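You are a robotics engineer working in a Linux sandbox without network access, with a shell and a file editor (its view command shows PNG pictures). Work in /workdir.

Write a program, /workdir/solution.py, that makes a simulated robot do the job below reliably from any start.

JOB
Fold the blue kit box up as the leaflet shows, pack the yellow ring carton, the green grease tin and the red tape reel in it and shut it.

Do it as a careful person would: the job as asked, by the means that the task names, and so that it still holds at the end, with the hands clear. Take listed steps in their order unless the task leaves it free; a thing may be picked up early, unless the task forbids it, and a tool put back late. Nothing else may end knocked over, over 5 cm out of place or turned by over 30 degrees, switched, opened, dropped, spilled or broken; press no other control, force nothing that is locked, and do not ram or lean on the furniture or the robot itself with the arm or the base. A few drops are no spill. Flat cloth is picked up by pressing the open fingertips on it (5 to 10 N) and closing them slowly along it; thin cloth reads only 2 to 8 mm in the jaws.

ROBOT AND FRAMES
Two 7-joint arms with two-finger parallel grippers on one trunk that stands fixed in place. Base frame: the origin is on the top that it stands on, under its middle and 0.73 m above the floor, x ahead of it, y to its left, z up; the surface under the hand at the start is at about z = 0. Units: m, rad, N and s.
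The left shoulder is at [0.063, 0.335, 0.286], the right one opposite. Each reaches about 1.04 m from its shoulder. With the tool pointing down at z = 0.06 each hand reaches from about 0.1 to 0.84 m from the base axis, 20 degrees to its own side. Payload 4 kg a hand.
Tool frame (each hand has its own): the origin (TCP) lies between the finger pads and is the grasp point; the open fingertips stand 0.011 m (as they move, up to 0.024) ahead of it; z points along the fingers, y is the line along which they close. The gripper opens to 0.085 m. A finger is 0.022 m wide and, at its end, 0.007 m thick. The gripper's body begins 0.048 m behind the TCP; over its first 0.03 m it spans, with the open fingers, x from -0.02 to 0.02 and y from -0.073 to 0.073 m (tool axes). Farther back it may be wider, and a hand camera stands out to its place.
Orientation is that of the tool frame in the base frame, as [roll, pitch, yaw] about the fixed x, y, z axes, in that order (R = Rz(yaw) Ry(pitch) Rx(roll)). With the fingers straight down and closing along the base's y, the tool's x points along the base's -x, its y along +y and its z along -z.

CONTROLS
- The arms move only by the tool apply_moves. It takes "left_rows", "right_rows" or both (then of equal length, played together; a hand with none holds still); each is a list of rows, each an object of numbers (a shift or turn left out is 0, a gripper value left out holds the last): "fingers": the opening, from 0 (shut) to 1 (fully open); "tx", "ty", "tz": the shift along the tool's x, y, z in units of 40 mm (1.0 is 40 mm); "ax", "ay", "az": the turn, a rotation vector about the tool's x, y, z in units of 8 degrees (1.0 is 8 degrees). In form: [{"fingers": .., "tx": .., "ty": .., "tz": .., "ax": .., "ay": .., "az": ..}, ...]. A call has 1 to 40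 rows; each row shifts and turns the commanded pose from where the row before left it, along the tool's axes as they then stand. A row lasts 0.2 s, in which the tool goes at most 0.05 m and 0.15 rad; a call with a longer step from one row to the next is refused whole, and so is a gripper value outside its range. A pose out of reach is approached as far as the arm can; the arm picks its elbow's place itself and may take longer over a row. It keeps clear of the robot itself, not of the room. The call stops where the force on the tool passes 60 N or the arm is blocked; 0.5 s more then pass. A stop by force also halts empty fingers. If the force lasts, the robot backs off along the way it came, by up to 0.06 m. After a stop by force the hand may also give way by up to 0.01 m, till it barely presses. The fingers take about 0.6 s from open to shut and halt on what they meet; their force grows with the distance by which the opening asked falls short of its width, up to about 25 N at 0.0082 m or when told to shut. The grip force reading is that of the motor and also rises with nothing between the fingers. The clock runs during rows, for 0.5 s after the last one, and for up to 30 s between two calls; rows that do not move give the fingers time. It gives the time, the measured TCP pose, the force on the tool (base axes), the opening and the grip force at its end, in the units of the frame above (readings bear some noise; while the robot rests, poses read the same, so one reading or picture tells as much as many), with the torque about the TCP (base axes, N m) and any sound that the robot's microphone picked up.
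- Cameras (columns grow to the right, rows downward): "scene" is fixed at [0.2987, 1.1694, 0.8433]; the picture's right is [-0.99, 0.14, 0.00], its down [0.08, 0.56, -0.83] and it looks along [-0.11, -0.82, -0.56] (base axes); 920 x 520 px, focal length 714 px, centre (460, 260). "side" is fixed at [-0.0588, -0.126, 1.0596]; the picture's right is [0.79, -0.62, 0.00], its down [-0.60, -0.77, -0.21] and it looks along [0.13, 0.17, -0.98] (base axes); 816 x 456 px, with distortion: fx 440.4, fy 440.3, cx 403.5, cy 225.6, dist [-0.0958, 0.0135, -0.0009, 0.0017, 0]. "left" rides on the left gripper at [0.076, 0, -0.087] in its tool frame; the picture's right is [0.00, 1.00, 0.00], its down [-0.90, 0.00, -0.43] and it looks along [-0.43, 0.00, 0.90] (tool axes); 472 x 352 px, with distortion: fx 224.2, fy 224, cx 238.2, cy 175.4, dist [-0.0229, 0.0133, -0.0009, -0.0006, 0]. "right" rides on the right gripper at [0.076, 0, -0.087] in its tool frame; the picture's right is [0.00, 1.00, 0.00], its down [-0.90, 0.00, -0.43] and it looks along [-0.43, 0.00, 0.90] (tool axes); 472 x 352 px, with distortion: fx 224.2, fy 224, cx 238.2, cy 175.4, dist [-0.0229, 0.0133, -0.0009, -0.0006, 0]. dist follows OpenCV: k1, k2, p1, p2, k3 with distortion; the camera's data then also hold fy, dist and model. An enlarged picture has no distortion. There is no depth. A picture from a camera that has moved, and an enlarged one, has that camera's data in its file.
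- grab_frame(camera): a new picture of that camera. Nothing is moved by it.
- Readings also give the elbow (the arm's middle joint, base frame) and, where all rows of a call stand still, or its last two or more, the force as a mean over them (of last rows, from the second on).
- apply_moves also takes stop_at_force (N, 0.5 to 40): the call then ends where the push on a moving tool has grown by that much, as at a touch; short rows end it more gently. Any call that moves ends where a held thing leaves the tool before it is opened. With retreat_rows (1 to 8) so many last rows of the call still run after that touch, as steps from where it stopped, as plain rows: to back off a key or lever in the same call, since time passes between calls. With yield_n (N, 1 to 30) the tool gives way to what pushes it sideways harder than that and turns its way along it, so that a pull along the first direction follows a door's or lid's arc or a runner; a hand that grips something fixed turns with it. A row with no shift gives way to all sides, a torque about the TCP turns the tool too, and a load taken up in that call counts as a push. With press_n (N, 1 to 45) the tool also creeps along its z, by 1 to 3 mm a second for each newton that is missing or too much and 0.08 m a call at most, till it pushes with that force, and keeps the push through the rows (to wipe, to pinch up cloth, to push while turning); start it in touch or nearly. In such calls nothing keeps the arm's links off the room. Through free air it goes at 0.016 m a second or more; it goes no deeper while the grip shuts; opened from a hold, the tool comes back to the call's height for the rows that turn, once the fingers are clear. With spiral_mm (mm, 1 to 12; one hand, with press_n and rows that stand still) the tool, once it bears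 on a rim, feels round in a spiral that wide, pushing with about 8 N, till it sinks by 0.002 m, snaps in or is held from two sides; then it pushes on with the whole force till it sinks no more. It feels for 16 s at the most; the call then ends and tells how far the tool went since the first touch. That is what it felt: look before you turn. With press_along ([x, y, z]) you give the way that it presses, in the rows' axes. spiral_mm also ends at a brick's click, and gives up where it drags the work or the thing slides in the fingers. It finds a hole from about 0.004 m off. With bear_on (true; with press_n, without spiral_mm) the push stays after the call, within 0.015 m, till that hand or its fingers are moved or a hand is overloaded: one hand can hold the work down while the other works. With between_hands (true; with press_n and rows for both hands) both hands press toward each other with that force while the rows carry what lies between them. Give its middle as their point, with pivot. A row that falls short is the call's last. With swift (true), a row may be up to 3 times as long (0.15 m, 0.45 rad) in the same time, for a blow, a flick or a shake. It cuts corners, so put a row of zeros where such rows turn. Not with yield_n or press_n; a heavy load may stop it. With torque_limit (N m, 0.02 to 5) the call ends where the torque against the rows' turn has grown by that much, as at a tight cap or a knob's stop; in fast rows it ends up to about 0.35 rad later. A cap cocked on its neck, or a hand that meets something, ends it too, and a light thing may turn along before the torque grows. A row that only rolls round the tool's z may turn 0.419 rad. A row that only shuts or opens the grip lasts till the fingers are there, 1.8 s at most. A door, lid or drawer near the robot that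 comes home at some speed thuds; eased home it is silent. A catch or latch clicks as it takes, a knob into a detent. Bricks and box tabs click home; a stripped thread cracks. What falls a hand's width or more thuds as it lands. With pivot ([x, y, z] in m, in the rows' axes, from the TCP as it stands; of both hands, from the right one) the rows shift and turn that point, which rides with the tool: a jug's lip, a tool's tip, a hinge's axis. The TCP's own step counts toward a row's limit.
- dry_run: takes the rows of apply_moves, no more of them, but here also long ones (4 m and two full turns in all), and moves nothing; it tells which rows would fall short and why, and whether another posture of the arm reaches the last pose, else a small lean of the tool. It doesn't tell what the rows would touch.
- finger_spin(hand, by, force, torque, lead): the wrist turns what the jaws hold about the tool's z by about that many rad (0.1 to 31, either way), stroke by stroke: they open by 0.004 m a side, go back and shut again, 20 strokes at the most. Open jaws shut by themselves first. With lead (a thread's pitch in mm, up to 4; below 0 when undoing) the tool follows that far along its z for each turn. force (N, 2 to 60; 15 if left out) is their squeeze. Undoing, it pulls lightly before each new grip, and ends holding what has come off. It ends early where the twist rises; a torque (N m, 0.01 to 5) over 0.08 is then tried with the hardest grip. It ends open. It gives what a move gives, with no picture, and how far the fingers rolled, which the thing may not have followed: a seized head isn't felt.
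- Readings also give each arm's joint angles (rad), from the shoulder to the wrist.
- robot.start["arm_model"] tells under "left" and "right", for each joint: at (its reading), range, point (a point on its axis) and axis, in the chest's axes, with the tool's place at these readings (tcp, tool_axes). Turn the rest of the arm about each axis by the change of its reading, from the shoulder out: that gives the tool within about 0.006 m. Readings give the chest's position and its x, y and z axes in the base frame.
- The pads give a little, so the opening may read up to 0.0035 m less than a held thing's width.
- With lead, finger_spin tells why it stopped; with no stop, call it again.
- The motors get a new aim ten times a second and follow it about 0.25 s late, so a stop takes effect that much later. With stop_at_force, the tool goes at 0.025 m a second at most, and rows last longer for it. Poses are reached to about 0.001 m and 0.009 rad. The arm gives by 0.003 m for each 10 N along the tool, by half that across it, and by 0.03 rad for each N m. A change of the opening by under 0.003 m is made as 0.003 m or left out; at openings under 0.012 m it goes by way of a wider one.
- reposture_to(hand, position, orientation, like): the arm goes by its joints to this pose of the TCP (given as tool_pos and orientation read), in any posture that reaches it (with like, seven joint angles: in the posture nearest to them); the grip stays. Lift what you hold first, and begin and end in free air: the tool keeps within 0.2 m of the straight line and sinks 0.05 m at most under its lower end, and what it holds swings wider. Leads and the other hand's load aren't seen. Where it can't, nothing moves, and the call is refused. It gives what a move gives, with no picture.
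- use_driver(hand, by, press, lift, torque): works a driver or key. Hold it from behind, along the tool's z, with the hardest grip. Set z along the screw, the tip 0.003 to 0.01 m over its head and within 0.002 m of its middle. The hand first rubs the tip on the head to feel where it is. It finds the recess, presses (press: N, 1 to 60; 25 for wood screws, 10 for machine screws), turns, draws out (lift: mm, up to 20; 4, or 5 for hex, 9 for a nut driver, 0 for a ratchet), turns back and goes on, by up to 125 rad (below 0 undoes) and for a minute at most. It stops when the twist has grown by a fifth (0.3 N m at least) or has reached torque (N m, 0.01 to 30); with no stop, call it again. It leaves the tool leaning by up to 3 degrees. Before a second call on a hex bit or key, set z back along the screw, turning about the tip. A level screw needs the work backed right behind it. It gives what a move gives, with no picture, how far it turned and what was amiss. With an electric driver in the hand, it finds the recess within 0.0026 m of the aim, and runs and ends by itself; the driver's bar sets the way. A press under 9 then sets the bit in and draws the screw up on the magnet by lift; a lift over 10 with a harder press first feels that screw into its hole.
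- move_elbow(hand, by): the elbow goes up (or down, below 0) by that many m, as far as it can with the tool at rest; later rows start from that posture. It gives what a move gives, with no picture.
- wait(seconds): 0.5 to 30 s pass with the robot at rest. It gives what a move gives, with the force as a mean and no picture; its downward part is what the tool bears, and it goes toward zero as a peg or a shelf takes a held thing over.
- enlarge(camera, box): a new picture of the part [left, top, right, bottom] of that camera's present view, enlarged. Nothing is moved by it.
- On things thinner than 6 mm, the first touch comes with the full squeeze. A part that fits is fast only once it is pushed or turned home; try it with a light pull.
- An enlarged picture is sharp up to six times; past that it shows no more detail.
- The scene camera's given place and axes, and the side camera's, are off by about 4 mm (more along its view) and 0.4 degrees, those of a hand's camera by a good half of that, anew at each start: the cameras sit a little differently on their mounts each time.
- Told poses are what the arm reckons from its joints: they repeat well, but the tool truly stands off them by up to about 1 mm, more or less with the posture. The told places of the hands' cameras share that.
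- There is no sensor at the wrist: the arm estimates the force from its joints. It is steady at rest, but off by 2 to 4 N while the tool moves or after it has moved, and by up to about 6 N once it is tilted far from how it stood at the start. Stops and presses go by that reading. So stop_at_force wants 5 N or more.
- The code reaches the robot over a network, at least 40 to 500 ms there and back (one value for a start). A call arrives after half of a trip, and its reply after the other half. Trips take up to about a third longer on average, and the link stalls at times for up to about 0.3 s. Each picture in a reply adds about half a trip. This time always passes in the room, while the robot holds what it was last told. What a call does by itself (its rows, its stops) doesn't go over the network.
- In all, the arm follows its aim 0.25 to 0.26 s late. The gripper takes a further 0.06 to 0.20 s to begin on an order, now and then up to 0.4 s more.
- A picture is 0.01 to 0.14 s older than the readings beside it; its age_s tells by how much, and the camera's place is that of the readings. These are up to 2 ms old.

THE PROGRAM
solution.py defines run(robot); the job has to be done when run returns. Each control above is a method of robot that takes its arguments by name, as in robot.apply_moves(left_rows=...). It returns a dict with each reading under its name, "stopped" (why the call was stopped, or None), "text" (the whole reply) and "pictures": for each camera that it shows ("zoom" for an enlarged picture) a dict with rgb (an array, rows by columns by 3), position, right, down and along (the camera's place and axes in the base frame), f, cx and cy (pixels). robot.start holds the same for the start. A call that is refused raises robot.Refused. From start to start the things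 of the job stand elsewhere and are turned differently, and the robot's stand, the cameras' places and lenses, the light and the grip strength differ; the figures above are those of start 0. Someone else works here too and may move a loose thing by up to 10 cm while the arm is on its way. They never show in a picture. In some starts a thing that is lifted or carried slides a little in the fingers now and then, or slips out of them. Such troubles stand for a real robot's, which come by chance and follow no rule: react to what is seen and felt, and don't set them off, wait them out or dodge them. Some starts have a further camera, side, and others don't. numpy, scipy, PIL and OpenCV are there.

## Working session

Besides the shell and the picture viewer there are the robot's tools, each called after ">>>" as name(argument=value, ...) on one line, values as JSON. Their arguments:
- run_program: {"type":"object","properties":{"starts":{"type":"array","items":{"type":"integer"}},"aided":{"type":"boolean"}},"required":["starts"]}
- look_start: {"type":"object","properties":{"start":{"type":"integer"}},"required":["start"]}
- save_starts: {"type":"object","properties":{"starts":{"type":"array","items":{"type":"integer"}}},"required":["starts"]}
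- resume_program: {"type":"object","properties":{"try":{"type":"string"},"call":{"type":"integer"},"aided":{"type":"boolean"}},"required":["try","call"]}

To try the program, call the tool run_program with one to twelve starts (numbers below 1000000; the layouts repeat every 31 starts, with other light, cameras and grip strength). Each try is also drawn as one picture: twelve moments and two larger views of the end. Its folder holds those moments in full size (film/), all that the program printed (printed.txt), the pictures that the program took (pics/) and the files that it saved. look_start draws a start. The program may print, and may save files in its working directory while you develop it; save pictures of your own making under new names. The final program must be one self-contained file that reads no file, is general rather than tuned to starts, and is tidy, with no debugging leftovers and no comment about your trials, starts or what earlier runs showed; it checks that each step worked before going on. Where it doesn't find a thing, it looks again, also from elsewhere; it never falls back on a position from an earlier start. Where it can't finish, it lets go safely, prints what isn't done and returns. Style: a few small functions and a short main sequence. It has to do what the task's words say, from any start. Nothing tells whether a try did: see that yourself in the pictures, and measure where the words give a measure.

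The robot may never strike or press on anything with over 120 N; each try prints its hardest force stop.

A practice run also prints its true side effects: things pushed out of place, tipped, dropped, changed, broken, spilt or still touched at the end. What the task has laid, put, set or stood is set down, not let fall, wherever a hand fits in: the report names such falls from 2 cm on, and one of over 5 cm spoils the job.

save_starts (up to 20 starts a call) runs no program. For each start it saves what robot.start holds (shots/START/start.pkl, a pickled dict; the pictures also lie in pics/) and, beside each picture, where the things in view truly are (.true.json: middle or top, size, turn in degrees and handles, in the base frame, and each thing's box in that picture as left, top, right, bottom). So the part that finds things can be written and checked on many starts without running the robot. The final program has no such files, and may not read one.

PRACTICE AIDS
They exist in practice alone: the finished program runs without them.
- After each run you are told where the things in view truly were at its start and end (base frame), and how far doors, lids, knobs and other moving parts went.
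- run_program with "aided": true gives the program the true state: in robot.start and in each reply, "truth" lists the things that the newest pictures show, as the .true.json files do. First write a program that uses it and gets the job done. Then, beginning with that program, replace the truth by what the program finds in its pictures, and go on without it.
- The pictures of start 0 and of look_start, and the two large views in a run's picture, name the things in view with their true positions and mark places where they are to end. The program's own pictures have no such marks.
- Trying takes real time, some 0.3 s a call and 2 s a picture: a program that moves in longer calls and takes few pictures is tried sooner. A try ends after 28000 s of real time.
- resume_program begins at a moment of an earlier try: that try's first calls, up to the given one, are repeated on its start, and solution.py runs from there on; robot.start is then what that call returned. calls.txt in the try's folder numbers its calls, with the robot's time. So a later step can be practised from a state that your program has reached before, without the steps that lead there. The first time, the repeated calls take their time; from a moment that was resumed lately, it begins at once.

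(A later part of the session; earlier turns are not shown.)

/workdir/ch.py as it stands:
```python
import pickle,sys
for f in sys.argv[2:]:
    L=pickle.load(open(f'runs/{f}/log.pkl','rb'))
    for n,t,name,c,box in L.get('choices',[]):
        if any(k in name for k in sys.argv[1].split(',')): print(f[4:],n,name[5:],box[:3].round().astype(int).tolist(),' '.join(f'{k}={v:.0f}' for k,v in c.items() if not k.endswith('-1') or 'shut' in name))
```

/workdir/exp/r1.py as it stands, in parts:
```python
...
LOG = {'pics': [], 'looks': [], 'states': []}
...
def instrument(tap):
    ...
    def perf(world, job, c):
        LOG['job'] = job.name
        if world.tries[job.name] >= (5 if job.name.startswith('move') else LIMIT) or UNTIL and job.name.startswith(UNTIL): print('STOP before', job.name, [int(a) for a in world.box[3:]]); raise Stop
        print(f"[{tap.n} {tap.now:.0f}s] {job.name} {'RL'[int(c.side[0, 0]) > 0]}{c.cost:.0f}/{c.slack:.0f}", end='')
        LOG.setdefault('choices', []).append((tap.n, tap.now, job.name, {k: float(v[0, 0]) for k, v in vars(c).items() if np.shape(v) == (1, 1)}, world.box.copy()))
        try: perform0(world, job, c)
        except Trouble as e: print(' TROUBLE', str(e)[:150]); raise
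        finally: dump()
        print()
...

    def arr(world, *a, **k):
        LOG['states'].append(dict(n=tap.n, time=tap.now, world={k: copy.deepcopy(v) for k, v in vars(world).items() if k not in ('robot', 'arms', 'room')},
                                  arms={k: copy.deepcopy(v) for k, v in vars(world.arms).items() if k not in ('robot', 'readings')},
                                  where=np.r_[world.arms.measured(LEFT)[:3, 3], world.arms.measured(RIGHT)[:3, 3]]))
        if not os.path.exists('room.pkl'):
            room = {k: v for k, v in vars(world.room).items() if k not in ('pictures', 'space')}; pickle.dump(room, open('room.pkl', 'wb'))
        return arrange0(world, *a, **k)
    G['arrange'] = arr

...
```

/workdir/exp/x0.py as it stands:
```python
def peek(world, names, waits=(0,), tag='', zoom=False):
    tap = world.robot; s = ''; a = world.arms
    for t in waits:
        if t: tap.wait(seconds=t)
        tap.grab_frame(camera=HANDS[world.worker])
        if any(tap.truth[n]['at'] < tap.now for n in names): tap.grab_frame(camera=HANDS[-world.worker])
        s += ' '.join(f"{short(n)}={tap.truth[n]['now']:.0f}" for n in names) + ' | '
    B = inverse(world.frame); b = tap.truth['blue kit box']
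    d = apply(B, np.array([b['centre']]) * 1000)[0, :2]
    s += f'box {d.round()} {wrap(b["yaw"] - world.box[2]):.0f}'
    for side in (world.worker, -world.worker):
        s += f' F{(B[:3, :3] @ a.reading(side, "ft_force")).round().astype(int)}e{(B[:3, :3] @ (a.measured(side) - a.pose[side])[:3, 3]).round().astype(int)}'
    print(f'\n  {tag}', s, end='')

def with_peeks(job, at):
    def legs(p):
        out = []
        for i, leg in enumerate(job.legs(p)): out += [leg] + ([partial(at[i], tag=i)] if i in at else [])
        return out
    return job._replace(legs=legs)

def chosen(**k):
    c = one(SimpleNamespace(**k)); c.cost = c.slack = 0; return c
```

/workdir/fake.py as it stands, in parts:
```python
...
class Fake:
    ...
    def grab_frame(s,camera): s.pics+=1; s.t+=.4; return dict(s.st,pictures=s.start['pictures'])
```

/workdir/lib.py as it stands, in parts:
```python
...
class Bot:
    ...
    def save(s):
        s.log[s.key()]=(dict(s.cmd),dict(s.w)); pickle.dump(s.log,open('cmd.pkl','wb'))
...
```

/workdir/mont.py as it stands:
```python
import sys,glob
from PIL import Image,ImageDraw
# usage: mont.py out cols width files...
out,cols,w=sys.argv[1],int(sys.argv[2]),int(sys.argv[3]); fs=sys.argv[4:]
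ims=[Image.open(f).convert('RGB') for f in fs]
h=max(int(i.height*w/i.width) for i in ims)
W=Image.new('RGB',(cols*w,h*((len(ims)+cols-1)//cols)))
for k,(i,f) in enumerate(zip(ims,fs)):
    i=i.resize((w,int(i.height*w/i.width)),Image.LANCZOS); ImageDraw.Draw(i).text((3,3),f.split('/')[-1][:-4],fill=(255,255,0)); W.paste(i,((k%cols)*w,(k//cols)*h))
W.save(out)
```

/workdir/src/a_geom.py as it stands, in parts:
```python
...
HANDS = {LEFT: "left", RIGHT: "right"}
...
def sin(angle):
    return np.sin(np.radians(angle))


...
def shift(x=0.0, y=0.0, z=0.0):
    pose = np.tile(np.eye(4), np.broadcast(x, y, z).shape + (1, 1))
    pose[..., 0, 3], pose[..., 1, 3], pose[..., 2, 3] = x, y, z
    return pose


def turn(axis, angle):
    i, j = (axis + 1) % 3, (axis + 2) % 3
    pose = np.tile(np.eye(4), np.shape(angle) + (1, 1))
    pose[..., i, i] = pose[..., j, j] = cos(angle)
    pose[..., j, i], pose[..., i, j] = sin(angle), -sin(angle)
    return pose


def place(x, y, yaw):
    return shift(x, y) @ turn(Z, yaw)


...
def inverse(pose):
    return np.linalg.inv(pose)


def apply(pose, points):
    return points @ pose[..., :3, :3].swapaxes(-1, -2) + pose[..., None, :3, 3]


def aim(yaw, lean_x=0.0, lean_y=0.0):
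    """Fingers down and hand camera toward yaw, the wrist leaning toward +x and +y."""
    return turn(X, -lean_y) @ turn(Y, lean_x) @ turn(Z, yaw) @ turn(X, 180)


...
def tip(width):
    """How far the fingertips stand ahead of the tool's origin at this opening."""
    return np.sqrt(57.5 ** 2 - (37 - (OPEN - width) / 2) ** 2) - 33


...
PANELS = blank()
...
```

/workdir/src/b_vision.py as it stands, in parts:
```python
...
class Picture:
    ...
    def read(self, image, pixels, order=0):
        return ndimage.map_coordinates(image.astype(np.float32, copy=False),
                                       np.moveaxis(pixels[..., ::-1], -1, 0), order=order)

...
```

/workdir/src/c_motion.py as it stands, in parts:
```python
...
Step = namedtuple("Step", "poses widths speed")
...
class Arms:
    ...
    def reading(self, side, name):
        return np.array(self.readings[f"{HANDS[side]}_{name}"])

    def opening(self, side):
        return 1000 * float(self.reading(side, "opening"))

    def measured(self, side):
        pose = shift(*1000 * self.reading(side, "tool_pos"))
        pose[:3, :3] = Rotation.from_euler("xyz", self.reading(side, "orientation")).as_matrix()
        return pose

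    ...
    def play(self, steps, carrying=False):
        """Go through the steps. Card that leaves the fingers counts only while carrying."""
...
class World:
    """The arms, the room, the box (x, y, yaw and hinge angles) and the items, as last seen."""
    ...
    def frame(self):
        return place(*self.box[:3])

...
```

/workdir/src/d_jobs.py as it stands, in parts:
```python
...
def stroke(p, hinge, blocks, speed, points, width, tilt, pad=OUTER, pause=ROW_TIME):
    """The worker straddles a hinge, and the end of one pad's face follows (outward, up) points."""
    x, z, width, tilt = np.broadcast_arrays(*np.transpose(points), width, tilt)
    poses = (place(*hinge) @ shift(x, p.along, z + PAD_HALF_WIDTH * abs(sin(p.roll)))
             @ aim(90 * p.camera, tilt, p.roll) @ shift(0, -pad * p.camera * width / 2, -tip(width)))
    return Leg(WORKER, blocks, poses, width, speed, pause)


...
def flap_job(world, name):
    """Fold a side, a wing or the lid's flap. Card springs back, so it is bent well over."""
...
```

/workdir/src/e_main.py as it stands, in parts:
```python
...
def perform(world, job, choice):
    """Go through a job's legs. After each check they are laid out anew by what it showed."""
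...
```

>>> resume_program(try="058_start12", call=38, aided=true)

```text
start 12: the program crashed; ended at 89 s after 0 calls; force stops 0; side effects: none; picture: runs/059_start12/film.png
truly, at the start (base frame, m): blue kit box middle [0.229, -0.37, 0.002], turned -131.0 degrees; yellow ring carton middle [0.053, -0.154, 0.009], turned 156.0 degrees; blue kit box inside top [0.23, -0.371, 0.003], turned -131.0 degrees; green grease tin middle [0.611, -0.403, 0.009], turned -173.0 degrees; red tape reel middle [0.452, -0.687, 0.009], turned -151.0 degrees; leaflet middle [0.446, -0.026, 0.133], turned -49.0 degrees; blue kit box lid flap middle [0.446, -0.561, 0.002], turned to 0.0 degrees (shut 90.0, open 0.0); blue kit box lid middle [0.377, -0.501, 0.002], turned to 0.0 degrees (shut 90.0, open 0.0); blue kit box right lid wing middle [0.318, -0.571, 0.002], turned to 0.0 degrees (shut 90.0, open 0.0); blue kit box left lid wing middle [0.44, -0.433, 0.002], turned to 0.0 degrees (shut 90.0, open 0.0); blue kit box back wall middle [0.305, -0.437, 0.002], turned to -0.0 degrees (shut 90.0, open 0.0); blue kit box right back ear middle [0.238, -0.512, 0.002], turned to 0.0 degrees (shut 90.0, open 0.0); blue kit box left back ear middle [0.371, -0.361, 0.002], turned to 0.0 degrees (shut 90.0, open 0.0); blue kit box left side middle [0.296, -0.294, 0.002], turned to 0.0 degrees (shut 90.0, open 0.0); blue kit box left front ear middle [0.219, -0.227, 0.002], turned to 0.0 degrees (shut 90.0, open 0.0); blue kit box right side middle [0.162, -0.446, 0.002], turned to 0.0 degrees (shut 90.0, open 0.0)
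truly, at the end (base frame, m): blue kit box middle [0.301, -0.391, 0.002], turned -128.0 degrees; yellow ring carton middle [0.053, -0.154, 0.009], turned 156.0 degrees; blue kit box inside top [0.302, -0.392, 0.003], turned -128.0 degrees; green grease tin middle [0.611, -0.403, 0.009], turned -173.0 degrees; red tape reel middle [0.452, -0.687, 0.009], turned -151.0 degrees; blue kit box left side middle [0.352, -0.324, 0.021], turned to 81.7 degrees (shut 90.0, open 0.0); blue kit box left front ear middle [0.279, -0.255, 0.019], turned to -24.7 degrees (shut 90.0, open 0.0); blue kit box left back ear middle [0.436, -0.377, 0.019], turned to -24.7 degrees (shut 90.0, open 0.0); blue kit box front wall middle [0.221, -0.329, 0.002], turned to 0.2 degrees (shut 90.0, open 0.0); blue kit box back wall middle [0.381, -0.453, 0.002], turned to -0.0 degrees (shut 90.0, open 0.0); blue kit box right back ear middle [0.319, -0.532, 0.002], turned to 0.8 degrees (shut 90.0, open 0.0); blue kit box wall top middle [0.203, -0.315, 0.002], turned to -0.0 degrees (shut 90.0, open 0.0); blue kit box right side middle [0.239, -0.471, 0.002], turned to 0.3 degrees (shut 90.0, open 0.0); blue kit box inner wall middle [0.185, -0.301, 0.002], turned to -0.0 degrees (shut 90.0, open 0.0); blue kit box right lid wing middle [0.403, -0.586, 0.002], turned to 0.0 degrees (shut 90.0, open 0.0); blue kit box left lid wing middle [0.515, -0.441, 0.002], turned to 0.0 degrees (shut 90.0, open 0.0)
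truly, parts that move: blue kit box lid flap turns from 90 (shut) to 0 (open) degrees: 0 at the start, 0 to 0 on the way, 0 at the end; blue kit box lid turns from 90 (shut) to 0 (open) degrees: 0 at the start, -0.1 to 0 on the way, -0.1 at the end; blue kit box right lid wing turns from 90 (shut) to 0 (open) degrees: 0 at the start, 0 to 0 on the way, 0 at the end; blue kit box left lid wing turns from 90 (shut) to 0 (open) degrees: 0 at the start, 0 to 0 on the way, 0 at the end; blue kit box back wall turns from 90 (shut) to 0 (open) degrees: -0 at the start, -0 to 0.3 on the way, -0 at the end; blue kit box right back ear turns from 90 (shut) to 0 (open) degrees: 0 at the start, 0 to 0.8 on the way, 0.8 at the end; blue kit box left back ear turns from 90 (shut) to 0 (open) degrees: 0 at the start, -24.7 to 0.2 on the way, -24.7 at the end; blue kit box left side turns from 90 (shut) to 0 (open) degrees: 0 at the start, 0 to 85.4 on the way, 81.7 at the end
Traceback (most recent call last):
  File "solution.py", line 1850, in run
    world = restore(tap); G = globals(); G['World'] = lambda r: world; G['survey'] = lambda w: None
  File "solution.py", line 1841, in restore
    raise Exception('no state')
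Exception: no state
```

```bash
cd /workdir; python3 -c "
import pickle,numpy as np
np.set_printoptions(precision=1,suppress=True)
for s in pickle.load(open('runs/058_start12/log.pkl','rb'))['states']: print(s['n'],s['time'],s['where'])"; sed -n 28,38p runs/058_start12/calls.txt
```

```text
18 29.1 [ 276.7 -226.   189.   233.9 -526.1  129.8]
31 64.9 [ 303.6 -320.   100.5  224.7 -438.3  102.2]
51 120.5 [ 349.2 -365.5  101.5  267.7 -476.1  100.9]
64 156.4 [ 350.5 -364.7  102.1  265.8 -475.9  101. ]
28 63.7 s apply_moves
29 64.9 s apply_moves
30 65.0 s grab_frame
31 65.2 s grab_frame
32 79.2 s apply_moves
33 81.3 s apply_moves
34 81.4 s grab_frame
35 81.6 s grab_frame
36 89.1 s apply_moves
37 89.2 s grab_frame
38 89.3 s grab_frame
```

```bash
cd /workdir; python3 - <<'E'
s=open('exp/r1.py').read()
s=s.replace("""    def arr(world, *a, **k):
        LOG['states']""","""    def save(world):
        LOG['states']""").replace("""        return arrange0(world, *a, **k)
    G['arrange'] = arr""","""
    def arr(world, *a, **k):
        save(world); return arrange0(world, *a, **k)
    G['arrange'] = arr""").replace("""        LOG['job'] = job.name
""","""        LOG['job'] = job.name; save(world)
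""")
open('exp/r1.py','w').write(s)
E
./mk2 exp/r1.py exp/x0.py exp/x2.py
```

```text
(no output)
```

>>> resume_program(try="058_start12", call=51, aided=true)

```text
start 12: the program ran to its end; ended at 158 s after 31 calls; force stops 0; side effects: none; picture: runs/060_start12/film.png
truly, at the start (base frame, m): blue kit box middle [0.229, -0.37, 0.002], turned -131.0 degrees; yellow ring carton middle [0.053, -0.154, 0.009], turned 156.0 degrees; blue kit box inside top [0.23, -0.371, 0.003], turned -131.0 degrees; green grease tin middle [0.611, -0.403, 0.009], turned -173.0 degrees; red tape reel middle [0.452, -0.687, 0.009], turned -151.0 degrees; leaflet middle [0.446, -0.026, 0.133], turned -49.0 degrees; blue kit box lid flap middle [0.446, -0.561, 0.002], turned to 0.0 degrees (shut 90.0, open 0.0); blue kit box lid middle [0.377, -0.501, 0.002], turned to 0.0 degrees (shut 90.0, open 0.0); blue kit box right lid wing middle [0.318, -0.571, 0.002], turned to 0.0 degrees (shut 90.0, open 0.0); blue kit box left lid wing middle [0.44, -0.433, 0.002], turned to 0.0 degrees (shut 90.0, open 0.0); blue kit box back wall middle [0.305, -0.437, 0.002], turned to -0.0 degrees (shut 90.0, open 0.0); blue kit box right back ear middle [0.238, -0.512, 0.002], turned to 0.0 degrees (shut 90.0, open 0.0); blue kit box left back ear middle [0.371, -0.361, 0.002], turned to 0.0 degrees (shut 90.0, open 0.0); blue kit box left side middle [0.296, -0.294, 0.002], turned to 0.0 degrees (shut 90.0, open 0.0); blue kit box left front ear middle [0.219, -0.227, 0.002], turned to 0.0 degrees (shut 90.0, open 0.0); blue kit box right side middle [0.162, -0.446, 0.002], turned to 0.0 degrees (shut 90.0, open 0.0)
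truly, at the end (base frame, m): blue kit box middle [0.303, -0.395, 0.002], turned -128.0 degrees; yellow ring carton middle [0.053, -0.154, 0.009], turned 156.0 degrees; blue kit box inside top [0.304, -0.396, 0.003], turned -128.0 degrees; green grease tin middle [0.611, -0.403, 0.009], turned -173.0 degrees; red tape reel middle [0.452, -0.687, 0.009], turned -151.0 degrees; blue kit box left side middle [0.355, -0.329, 0.021], turned to 81.7 degrees (shut 90.0, open 0.0); blue kit box right side middle [0.241, -0.475, 0.002], turned to 0.0 degrees (shut 90.0, open 0.0); blue kit box left back ear middle [0.438, -0.382, 0.019], turned to -24.7 degrees (shut 90.0, open 0.0); blue kit box right back ear middle [0.32, -0.536, 0.002], turned to 0.9 degrees (shut 90.0, open 0.0); blue kit box back wall middle [0.383, -0.457, 0.002], turned to 0.0 degrees (shut 90.0, open 0.0); blue kit box left front ear middle [0.282, -0.259, 0.019], turned to -24.6 degrees (shut 90.0, open 0.0); blue kit box right front ear middle [0.16, -0.412, 0.002], turned to 0.2 degrees (shut 90.0, open 0.0); blue kit box front wall middle [0.223, -0.333, 0.002], turned to 0.2 degrees (shut 90.0, open 0.0); blue kit box wall top middle [0.205, -0.319, 0.002], turned to -0.0 degrees (shut 90.0, open 0.0); blue kit box inner wall middle [0.187, -0.305, 0.002], turned to -0.0 degrees (shut 90.0, open 0.0); blue kit box right lid wing middle [0.404, -0.59, 0.002], turned to 0.0 degrees (shut 90.0, open 0.0)
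truly, parts that move: blue kit box lid flap turns from 90 (shut) to 0 (open) degrees: 0 at the start, 0 to 0 on the way, 0 at the end; blue kit box lid turns from 90 (shut) to 0 (open) degrees: 0 at the start, -0.2 to 0 on the way, -0.2 at the end; blue kit box right lid wing turns from 90 (shut) to 0 (open) degrees: 0 at the start, 0 to 0 on the way, 0 at the end; blue kit box left lid wing turns from 90 (shut) to 0 (open) degrees: 0 at the start, 0 to 0 on the way, 0 at the end; blue kit box back wall turns from 90 (shut) to 0 (open) degrees: -0 at the start, -0 to 0.3 on the way, 0 at the end; blue kit box right back ear turns from 90 (shut) to 0 (open) degrees: 0 at the start, 0 to 1 on the way, 0.9 at the end; blue kit box left back ear turns from 90 (shut) to 0 (open) degrees: 0 at the start, -24.7 to 0 on the way, -24.7 at the end; blue kit box left side turns from 90 (shut) to 0 (open) degrees: 0 at the start, 0 to 81.7 on the way, 81.7 at the end
[51 121s] fold the right side R0/0
  5 rs=0 | box [1. 3.] -0 F[ 1 -2  0]e[0 0 1] F[-10 -12  36]e[ 2  4 30] open 45.2 pad [84.1 23.2 80.5]
  7 rs=0 | box [2. 4.] -0 F[-1  0  0]e[ 1 -1  0] F[ -9 -11  35]e[ 2  5 30] open 45.2 pad [84.2 22.7  7. ]
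  8 rs=0 | box [2. 4.] -0 F[-1  1  5]e[1 0 2] F[ -9 -10  35]e[ 2  5 30] open 45.2 pad [84.2 23.2  4.9]
  9 rs=-0 | box [2. 4.] -0 F[ 5 -1 11]e[4 1 3] F[ -9 -10  35]e[ 2  5 30] open 46.8 pad [61.6 24.4  6.5]
  10 rs=0 | box [2. 4.] -0 F[0 0 2]e[0 0 1] F[ -9 -10  35]e[ 2  5 30] open 45.2 pad [59.2 23.   7.9]
  11 rs=0 | box [2. 4.] -0 F[-1  0 -1]e[1 0 1] F[-9 -9 35]e[ 2  5 30] open 45.2 pad [59.4 23.3 10.4]
  12 rs=0 | box [2. 4.] -0 F[-1  0  0]e[ 1 -1  1] F[-8 -9 35]e[ 2  6 30] open 45.2 pad [59.2 22.7 13.2]
  14 rs=0 | box [3. 4.] -0 F[ 0 -1  0]e[1 0 0] F[-8 -8 34]e[ 2  6 30] open 45.2 pad [57.8 23.7 18.3]
  16 rs=0 | box [3. 4.] -0 F[ 1 -1  1]e[0 0 0] F[-8 -8 34]e[ 3  6 30] open 45.2 pad [54.6 23.4 23. ]
  18 rs=0 | box [3. 4.] -0 F[0 0 0]e[0 0 0] F[-8 -8 34]e[ 3  6 30] open 45.2 pad [51.6 23.7 27.9]    rs=-0 rfe=1 rbe=1 moved 2mm -0deg ; 
end 158s cpu 6
```

```bash
cd /workdir; cat > exp/x3.py <<'E'
def edge_test(world, name, size, c, grid_):
    a = world.arms; s = world.worker; hinge = PANELS[name].hinge; tap = world.robot
    for z0, sq, tilt, w, roll in grid_:
        c.roll[:] = roll
        H = world.frame @ place(*hinge)
        def go(speed, pts, dwell=1):
            poses = world.frame @ stroke(c, hinge, (), speed, pts, w, tilt).poses[0]
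            steps = [Step({s: P}, {s: w}, speed) for P in poses]; a.play(steps + steps[-1:] * dwell)
            o = a.opening(s); T = inverse(H) @ a.measured(s)
            pad = apply(T, np.array([(0, c.camera[0, 0] * o / 2, tip(o))]))[0]
            F = H[:3, :3].T @ a.reading(s, 'ft_force') - F0
            return pad, F
        F0 = 0
        _, F0 = go(15, [(size + 8, 14), (size + 8, 8)])
        p0, f0 = go(5, [(size + 8, z0), (size + 2, z0)])
        p1, f1 = go(5, [(size - sq, z0)])
        p2, f2 = go(5, [(size - sq - 0.5, 7)])
        print(f'z{z0} s{sq} t{tilt} w{w} r{roll}: z{p0[2]:.1f} F{f0[0]:.0f},{f0[2]:.0f} | x{p1[0] - size:.1f} z{p1[2]:.1f} F{f1[0]:.0f},{f1[2]:.0f} | x{p2[0] - size:.1f} z{p2[2]:.1f} F{f2[0]:.0f},{f2[2]:.0f}', 'OK' if p2[0] - size > -sq / 2 - 1 else '')
        go(15, [(size + 8, 7)])

def exp_job(world, job, c, name, size, grid_):
    def legs(p):
        L = job.legs(p)
        def test(world):
            tap = world.robot; tap.grab_frame(camera=HANDS[world.worker]); b = tap.truth['blue kit box']; world.box[:2] = np.array(b['centre'][:2]) * 1000
            print(); edge_test(world, name, size, p, grid_); raise Stop
        return L[:6] + [test]
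    perform(world, job._replace(legs=legs), c)

GRID = [(z0, sq, t, w, r) for t, w, r in ((5, 45, 5), (5, 45, 0), (2.5, 80, 0), (5, 45, 15)) for z0, sq in ((-1.5, 8), (-1.5, 12), (-1.5, 17), (-6, 8), (-6, 12), (-6, 17))]
def run0(robot):
    world = World(robot); name = 'right side'
    job = flap_job(world, name); c = chosen(side=-1, hold_x=-40, hold_y=22, hold_yaw=-175, hold_lean=26, hold_sway=2, camera=1, along=23, roll=5.); c.frame = world.frame[None, None]
    exp_job(world, job, c, name, 39, GRID)
E
./mk2 exp/r1.py exp/x0.py exp/x3.py
```

```text
(no output)
```

>>> resume_program(try="058_start12", call=51, aided=true)

```text
start 12: the program ran to its end; ended at 303 s after 129 calls; force stops 0; side effects: kit box is still touched; picture: runs/061_start12/film.png
truly, at the start (base frame, m): blue kit box middle [0.229, -0.37, 0.002], turned -131.0 degrees; yellow ring carton middle [0.053, -0.154, 0.009], turned 156.0 degrees; blue kit box inside top [0.23, -0.371, 0.003], turned -131.0 degrees; green grease tin middle [0.611, -0.403, 0.009], turned -173.0 degrees; red tape reel middle [0.452, -0.687, 0.009], turned -151.0 degrees; leaflet middle [0.446, -0.026, 0.133], turned -49.0 degrees; blue kit box lid flap middle [0.446, -0.561, 0.002], turned to 0.0 degrees (shut 90.0, open 0.0); blue kit box lid middle [0.377, -0.501, 0.002], turned to 0.0 degrees (shut 90.0, open 0.0); blue kit box right lid wing middle [0.318, -0.571, 0.002], turned to 0.0 degrees (shut 90.0, open 0.0); blue kit box left lid wing middle [0.44, -0.433, 0.002], turned to 0.0 degrees (shut 90.0, open 0.0); blue kit box back wall middle [0.305, -0.437, 0.002], turned to -0.0 degrees (shut 90.0, open 0.0); blue kit box right back ear middle [0.238, -0.512, 0.002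], turned to 0.0 degrees (shut 90.0, open 0.0); blue kit box left back ear middle [0.371, -0.361, 0.002], turned to 0.0 degrees (shut 90.0, open 0.0); blue kit box left side middle [0.296, -0.294, 0.002], turned to 0.0 degrees (shut 90.0, open 0.0); blue kit box left front ear middle [0.219, -0.227, 0.002], turned to 0.0 degrees (shut 90.0, open 0.0); blue kit box right side middle [0.162, -0.446, 0.002], turned to 0.0 degrees (shut 90.0, open 0.0)
truly, at the end (base frame, m): blue kit box middle [0.319, -0.389, 0.002], turned -129.0 degrees; yellow ring carton middle [0.053, -0.154, 0.009], turned 156.0 degrees; blue kit box inside top [0.32, -0.39, 0.003], turned -129.0 degrees; green grease tin middle [0.611, -0.403, 0.009], turned -173.0 degrees; red tape reel middle [0.452, -0.687, 0.009], turned -151.0 degrees; blue kit box right side middle [0.256, -0.468, 0.002], turned to 0.7 degrees (shut 90.0, open 0.0); blue kit box left side middle [0.372, -0.323, 0.021], turned to 81.6 degrees (shut 90.0, open 0.0); blue kit box right back ear middle [0.334, -0.531, 0.002], turned to 1.1 degrees (shut 90.0, open 0.0); blue kit box back wall middle [0.398, -0.453, 0.002], turned to 0.0 degrees (shut 90.0, open 0.0); blue kit box left back ear middle [0.454, -0.378, 0.019], turned to -24.5 degrees (shut 90.0, open 0.0); blue kit box right front ear middle [0.176, -0.404, 0.002], turned to 0.3 degrees (shut 90.0, open 0.0); blue kit box front wall middle [0.24, -0.326, 0.002], turned to 0.2 degrees (shut 90.0, open 0.0); blue kit box left front ear middle [0.3, -0.253, 0.019], turned to -24.5 degrees (shut 90.0, open 0.0); blue kit box wall top middle [0.222, -0.311, 0.002], turned to -0.0 degrees (shut 90.0, open 0.0); blue kit box inner wall middle [0.205, -0.297, 0.002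], turned to -0.0 degrees (shut 90.0, open 0.0); blue kit box lid middle [0.473, -0.513, 0.002], turned to -0.0 degrees (shut 90.0, open 0.0)
truly, parts that move: blue kit box lid flap turns from 90 (shut) to 0 (open) degrees: 0 at the start, 0 to 0 on the way, 0 at the end; blue kit box lid turns from 90 (shut) to 0 (open) degrees: 0 at the start, -0.3 to 0 on the way, -0 at the end; blue kit box right lid wing turns from 90 (shut) to 0 (open) degrees: 0 at the start, 0 to 0 on the way, -0 at the end; blue kit box left lid wing turns from 90 (shut) to 0 (open) degrees: 0 at the start, 0 to 0 on the way, 0 at the end; blue kit box back wall turns from 90 (shut) to 0 (open) degrees: -0 at the start, -0 to 0.6 on the way, 0 at the end; blue kit box right back ear turns from 90 (shut) to 0 (open) degrees: 0 at the start, 0 to 1.5 on the way, 1.1 at the end; blue kit box left back ear turns from 90 (shut) to 0 (open) degrees: 0 at the start, -24.7 to 0 on the way, -24.5 at the end; blue kit box left side turns from 90 (shut) to 0 (open) degrees: 0 at the start, 0 to 81.7 on the way, 81.6 at the end
[51 121s] fold the right side R0/0
z-1.5 s8 t5 w45 r5: z1.3 F2,2 | x-3.9 z3.4 F5,8 | x-8.1 z9.0 F-0,-1 
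z-1.5 s12 t5 w45 r5: z1.1 F1,2 | x-7.1 z3.2 F7,10 | x-11.7 z8.5 F0,-0 
z-1.5 s17 t5 w45 r5: z0.9 F3,6 | x-12.6 z3.4 F6,8 | x-16.8 z8.4 F0,-1 
z-6 s8 t5 w45 r5: z0.9 F9,14 | x0.6 z0.7 F12,14 | x-8.0 z8.5 F-1,-2 
z-6 s12 t5 w45 r5: z0.7 F9,14 | x0.2 z0.8 F21,14 | x-11.5 z8.1 F1,-1 
z-6 s17 t5 w45 r5: z0.9 F8,15 | x-2.2 z1.1 F23,14 | x-16.2 z8.3 F-1,-2 
z-1.5 s8 t5 w45 r0: z0.1 F2,5 | x-1.7 z0.3 F9,4 | x-2.5 z6.1 F10,-1 OK
z-1.5 s12 t5 w45 r0: z0.4 F1,4 | x-1.9 z0.2 F17,4 | x-3.2 z7.1 F14,-2 OK
z-1.5 s17 t5 w45 r0: z0.2 F4,3 | x-5.0 z0.1 F22,2 | x-6.4 z7.9 F20,-1 OK
z-6 s8 t5 w45 r0: z0.0 F6,16 | x-0.4 z-0.0 F9,16 | x-7.6 z6.9 F-1,-1 
z-6 s12 t5 w45 r0: z0.1 F7,17 | x-4.3 z0.2 F10,16 | x-5.3 z7.1 F11,-1 OK
z-6 s17 t5 w45 r0: z-0.2 F8,16 | x-4.4 z-0.2 F20,12 | x-5.7 z7.8 F19,-1 OK
z-1.5 s8 t2.5 w80 r0: z0.1 F2,3 | x-4.3 z0.1 F4,3 | x-7.1 z7.6 F1,0 
z-1.5 s12 t2.5 w80 r0: z0.2 F3,2 | x-4.2 z0.3 F14,1 | x-5.2 z7.6 F13,-2 OK
z-1.5 s17 t2.5 w80 r0: z0.0 F1,3 | x-5.3 z1.0 F20,-1 | x-6.9 z8.7 F17,-1 OK
z-6 s8 t2.5 w80 r0: z0.0 F6,15 | x-1.6 z0.0 F7,12 | x-6.8 z7.6 F-1,-0 
z-6 s12 t2.5 w80 r0: z0.2 F8,13 | x-4.3 z0.1 F8,13 | x-5.8 z7.5 F11,-3 OK
z-6 s17 t2.5 w80 r0: z0.4 F6,15 | x-4.7 z0.2 F19,12 | x-9.1 z6.9 F-0,0 OK
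z-1.5 s8 t5 w45 r15: z2.8 F4,8 | x-6.7 z2.9 F2,4 | x-8.4 z10.1 F1,1 
z-1.5 s12 t5 w45 r15: z3.0 F4,6 | x-8.5 z2.9 F5,6 | x-11.9 z9.2 F3,-2 
z-1.5 s17 t5 w45 r15: z2.9 F3,5 | x-13.6 z2.5 F6,6 | x-16.4 z9.5 F3,-1 
z-6 s8 t5 w45 r15: z2.7 F9,15 | x-2.1 z2.8 F9,13 | x-8.5 z9.7 F1,-0 
z-6 s12 t5 w45 r15: z2.5 F9,17 | x-4.0 z2.6 F10,17 | x-12.0 z9.2 F0,-1 
z-6 s17 t5 w45 r15: z2.9 F8,18 | x-9.5 z2.5 F9,18 | x-17.4 z9.8 F-2,0 
end 303s cpu 2
```

```bash
cd /workdir; cat > exp/x4.py <<'E'
def edge_test(world, name, size, c, grid_):
    a = world.arms; s = world.worker; hinge = PANELS[name].hinge; tap = world.robot; tilt, w = 5, 45; edge = size
    for roll, twist, force, z0 in grid_:
        H = world.frame @ place(*hinge)
        def go(speed, pts, dwell=1):
            x, z = np.transpose(pts)
            poses = H @ shift(x, c.along[0, 0], z + 11 * abs(sin(roll))) @ turn(Z, twist) @ aim(90 * c.camera[0, 0], tilt, roll) @ shift(0, -c.camera[0, 0] * w / 2, -tip(w))
            steps = [Step({s: P}, {s: w}, speed) for P in poses]; a.play(steps + steps[-1:] * dwell)
            o = a.opening(s); T = inverse(H) @ a.measured(s)
            pad = apply(T, np.array([(0, c.camera[0, 0] * o / 2, tip(o))]))[0] - (0, 0, 11 * abs(sin(roll)))
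            return pad, H[:3, :3].T @ a.reading(s, 'ft_force') - F0
        F0 = 0
        _, F0 = go(15, [(edge + 8, 14), (edge + 8, 8)])
        x = edge - 5; p1, f1 = go(5, [(edge + 8, z0), (x, z0)]); n = 0
        while f1[0] < force - 1.5 and n < 4:
            x -= min(5, max(1.5, (force - f1[0]) / 1.6)); p1, f1 = go(5, [(x, z0)]); n += 1
        p2, f2 = go(5, [(x - 0.7, 8)]); ok = f2[0] > 4
        if p1[2] < 1.8: edge = p1[0] + 1
        print(f'r{roll} t{twist} f{force} z{z0}: n{n} x{p1[0] - size:.1f} z{p1[2]:.1f} F{f1[0]:.0f},{f1[2]:.0f} | F{f2[0]:.0f},{f2[2]:.0f}', 'OK' if ok else '')
        go(15, [(edge + 8, 8)])

GRID = [(r, t * (1 if r >= 0 else -1), f, z) for f, z in ((10, -2), (14, -2)) for r in (0, 3, 6, 10, 16, -6, -16) for t in (0, 6)]
E
./mk2 exp/r1.py exp/x0.py exp/x3.py exp/x4.py
```

```text
(no output)
```

>>> resume_program(try="058_start12", call=51, aided=true)

```text
start 12: the program ran to its end; ended at 383 s after 198 calls; force stops 0; side effects: kit box is still touched; picture: runs/062_start12/film.png
truly, at the start (base frame, m): blue kit box middle [0.229, -0.37, 0.002], turned -131.0 degrees; yellow ring carton middle [0.053, -0.154, 0.009], turned 156.0 degrees; blue kit box inside top [0.23, -0.371, 0.003], turned -131.0 degrees; green grease tin middle [0.611, -0.403, 0.009], turned -173.0 degrees; red tape reel middle [0.452, -0.687, 0.009], turned -151.0 degrees; leaflet middle [0.446, -0.026, 0.133], turned -49.0 degrees; blue kit box lid flap middle [0.446, -0.561, 0.002], turned to 0.0 degrees (shut 90.0, open 0.0); blue kit box lid middle [0.377, -0.501, 0.002], turned to 0.0 degrees (shut 90.0, open 0.0); blue kit box right lid wing middle [0.318, -0.571, 0.002], turned to 0.0 degrees (shut 90.0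, open 0.0); blue kit box left lid wing middle [0.44, -0.433, 0.002], turned to 0.0 degrees (shut 90.0, open 0.0); blue kit box back wall middle [0.305, -0.437, 0.002], turned to -0.0 degrees (shut 90.0, open 0.0); blue kit box right back ear middle [0.238, -0.512, 0.002], turned to 0.0 degrees (shut 90.0, open 0.0); blue kit box left back ear middle [0.371, -0.361, 0.002], turned to 0.0 degrees (shut 90.0, open 0.0); blue kit box left side middle [0.296, -0.294, 0.002], turned to 0.0 degrees (shut 90.0, open 0.0); blue kit box left front ear middle [0.219, -0.227, 0.002], turned to 0.0 degrees (shut 90.0, open 0.0); blue kit box right side middle [0.162, -0.446, 0.002], turned to 0.0 degrees (shut 90.0, open 0.0)
truly, at the end (base frame, m): blue kit box middle [0.307, -0.402, 0.001], turned -128.0 degrees; yellow ring carton middle [0.053, -0.154, 0.009], turned 156.0 degrees; blue kit box inside top [0.308, -0.403, 0.003], turned -128.0 degrees; green grease tin middle [0.611, -0.403, 0.009], turned -173.0 degrees; red tape reel middle [0.452, -0.687, 0.009], turned -151.0 degrees; blue kit box left side middle [0.359, -0.335, 0.021], turned to 81.5 degrees (shut 90.0, open 0.0); blue kit box right side middle [0.244, -0.481, 0.002], turned to 0.0 degrees (shut 90.0, open 0.0); blue kit box left back ear middle [0.442, -0.389, 0.019], turned to -24.4 degrees (shut 90.0, open 0.0); blue kit box right back ear middle [0.324, -0.543, 0.002], turned to 0.8 degrees (shut 90.0, open 0.0); blue kit box back wall middle [0.387, -0.464, 0.002], turned to 0.3 degrees (shut 90.0, open 0.0); blue kit box left front ear middle [0.286, -0.266, 0.019], turned to -24.4 degrees (shut 90.0, open 0.0); blue kit box right front ear middle [0.164, -0.418, 0.002], turned to 0.1 degrees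 (shut 90.0, open 0.0); blue kit box front wall middle [0.227, -0.339, 0.002], turned to 0.2 degrees (shut 90.0, open 0.0); blue kit box wall top middle [0.209, -0.325, 0.002], turned to -0.0 degrees (shut 90.0, open 0.0); blue kit box inner wall middle [0.191, -0.311, 0.002], turned to -0.0 degrees (shut 90.0, open 0.0); blue kit box right lid wing middle [0.408, -0.597, 0.002], turned to -0.0 degrees (shut 90.0, open 0.0)
truly, parts that move: blue kit box lid flap turns from 90 (shut) to 0 (open) degrees: 0 at the start, 0 to 0 on the way, 0 at the end; blue kit box lid turns from 90 (shut) to 0 (open) degrees: 0 at the start, -0.3 to 0 on the way, -0.3 at the end; blue kit box right lid wing turns from 90 (shut) to 0 (open) degrees: 0 at the start, 0 to 0 on the way, -0 at the end; blue kit box left lid wing turns from 90 (shut) to 0 (open) degrees: 0 at the start, 0 to 0 on the way, 0 at the end; blue kit box back wall turns from 90 (shut) to 0 (open) degrees: -0 at the start, -0 to 0.3 on the way, 0.3 at the end; blue kit box right back ear turns from 90 (shut) to 0 (open) degrees: 0 at the start, 0 to 0.9 on the way, 0.8 at the end; blue kit box left back ear turns from 90 (shut) to 0 (open) degrees: 0 at the start, -24.7 to 0 on the way, -24.4 at the end; blue kit box left side turns from 90 (shut) to 0 (open) degrees: 0 at the start, 0 to 81.7 on the way, 81.5 at the end
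[51 121s] fold the right side R0/0
r0 t0 f10 z-2: n1 x-0.3 z0.2 F10,6 | F11,-4 OK
r0 t6 f10 z-2: n0 x0.7 z0.2 F10,4 | F10,-2 OK
r3 t0 f10 z-2: n1 x-0.2 z0.1 F10,6 | F0,-1 
r3 t6 f10 z-2: n0 x1.2 z0.2 F10,7 | F9,-1 OK
r6 t0 f10 z-2: n1 x0.0 z-0.0 F10,7 | F9,-2 OK
r6 t6 f10 z-2: n0 x1.2 z0.2 F10,6 | F10,-3 OK
r10 t0 f10 z-2: n1 x0.1 z0.2 F11,4 | F12,-2 OK
r10 t6 f10 z-2: n0 x1.1 z0.1 F10,4 | F8,-4 OK
r16 t0 f10 z-2: n1 x0.1 z-0.0 F10,5 | F11,-2 OK
r16 t6 f10 z-2: n0 x1.0 z0.0 F9,8 | F9,-3 OK
r-6 t0 f10 z-2: n4 x-8.2 z3.1 F2,-1 | F1,-1 
r-6 t-6 f10 z-2: n4 x-9.2 z3.8 F1,1 | F1,-0 
r-16 t0 f10 z-2: n4 x-4.1 z3.4 F1,0 | F-0,-0 
r-16 t-6 f10 z-2: n4 x-4.4 z3.7 F0,-1 | F-0,-2 
r0 t0 f14 z-2: n4 x-0.7 z3.9 F5,1 | F-2,1 
r0 t6 f14 z-2: n4 x0.0 z4.2 F11,-0 | F1,0 
r3 t0 f14 z-2: n4 x-0.9 z3.8 F8,1 | F-0,0 
r3 t6 f14 z-2: n4 x0.3 z3.8 F9,0 | F1,-0 
r6 t0 f14 z-2: n4 x-1.1 z4.0 F6,0 | F-1,1 
r6 t6 f14 z-2: n4 x-0.1 z3.7 F10,2 | F-0,1 
r10 t0 f14 z-2: n4 x-1.8 z4.2 F8,-1 | F1,-2 
r10 t6 f14 z-2: n4 x-1.4 z4.6 F5,0 | F-1,-0 
r16 t0 f14 z-2: n4 x-5.3 z5.0 F1,1 | F1,0 
r16 t6 f14 z-2: n4 x-5.5 z5.2 F1,-0 | F1,-0 
r-6 t0 f14 z-2: n4 x-5.2 z4.6 F1,-1 | F1,-1 
r-6 t-6 f14 z-2: n4 x-5.5 z4.3 F1,-1 | F1,-1 
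r-16 t0 f14 z-2: n4 x-6.1 z5.5 F2,-1 | F-0,-1 
r-16 t-6 f14 z-2: n4 x-5.2 z5.5 F-0,0 | F-1,-0 
end 383s cpu 3
```

```bash
cd /workdir; ls runs/058_start8/pics | tail -8; ls runs/058_start8/film; tail -14 runs/058_start8/calls.txt; python3 ch.py shut 058_start8; python3 mont.py v/a.png 2 700 $(ls runs/058_start8/pics/*.png | tail -2) $(ls runs/058_start8/film/*.png | tail -2)
```

```text
278_left.json
278_left.png
279_right.json
279_right.png
285_left.json
285_left.png
286_right.json
286_right.png
00_0s.png
01_29s.png
02_54s.png
03_83s.png
04_134s.png
05_176s.png
06_224s.png
07_299s.png
08_390s.png
09_493s.png
10_582s.png
11_718s.png
235 678.5 s apply_moves
236 678.8 s grab_frame
237 679.2 s grab_frame
238 685.3 s apply_moves
239 686.9 s apply_moves
240 687.2 s grab_frame
241 687.7 s grab_frame
242 697.1 s apply_moves
243 705.9 s apply_moves
244 713.3 s apply_moves
245 715.4 s apply_moves
246 716.7 s apply_moves
247 717.0 s grab_frame
248 717.5 s grab_frame
start8 237 the lid [324, 216, -179] side=-1 along1=0 roll1=1 flip1=180 along-1=0 roll-1=1 flip-1=0
```

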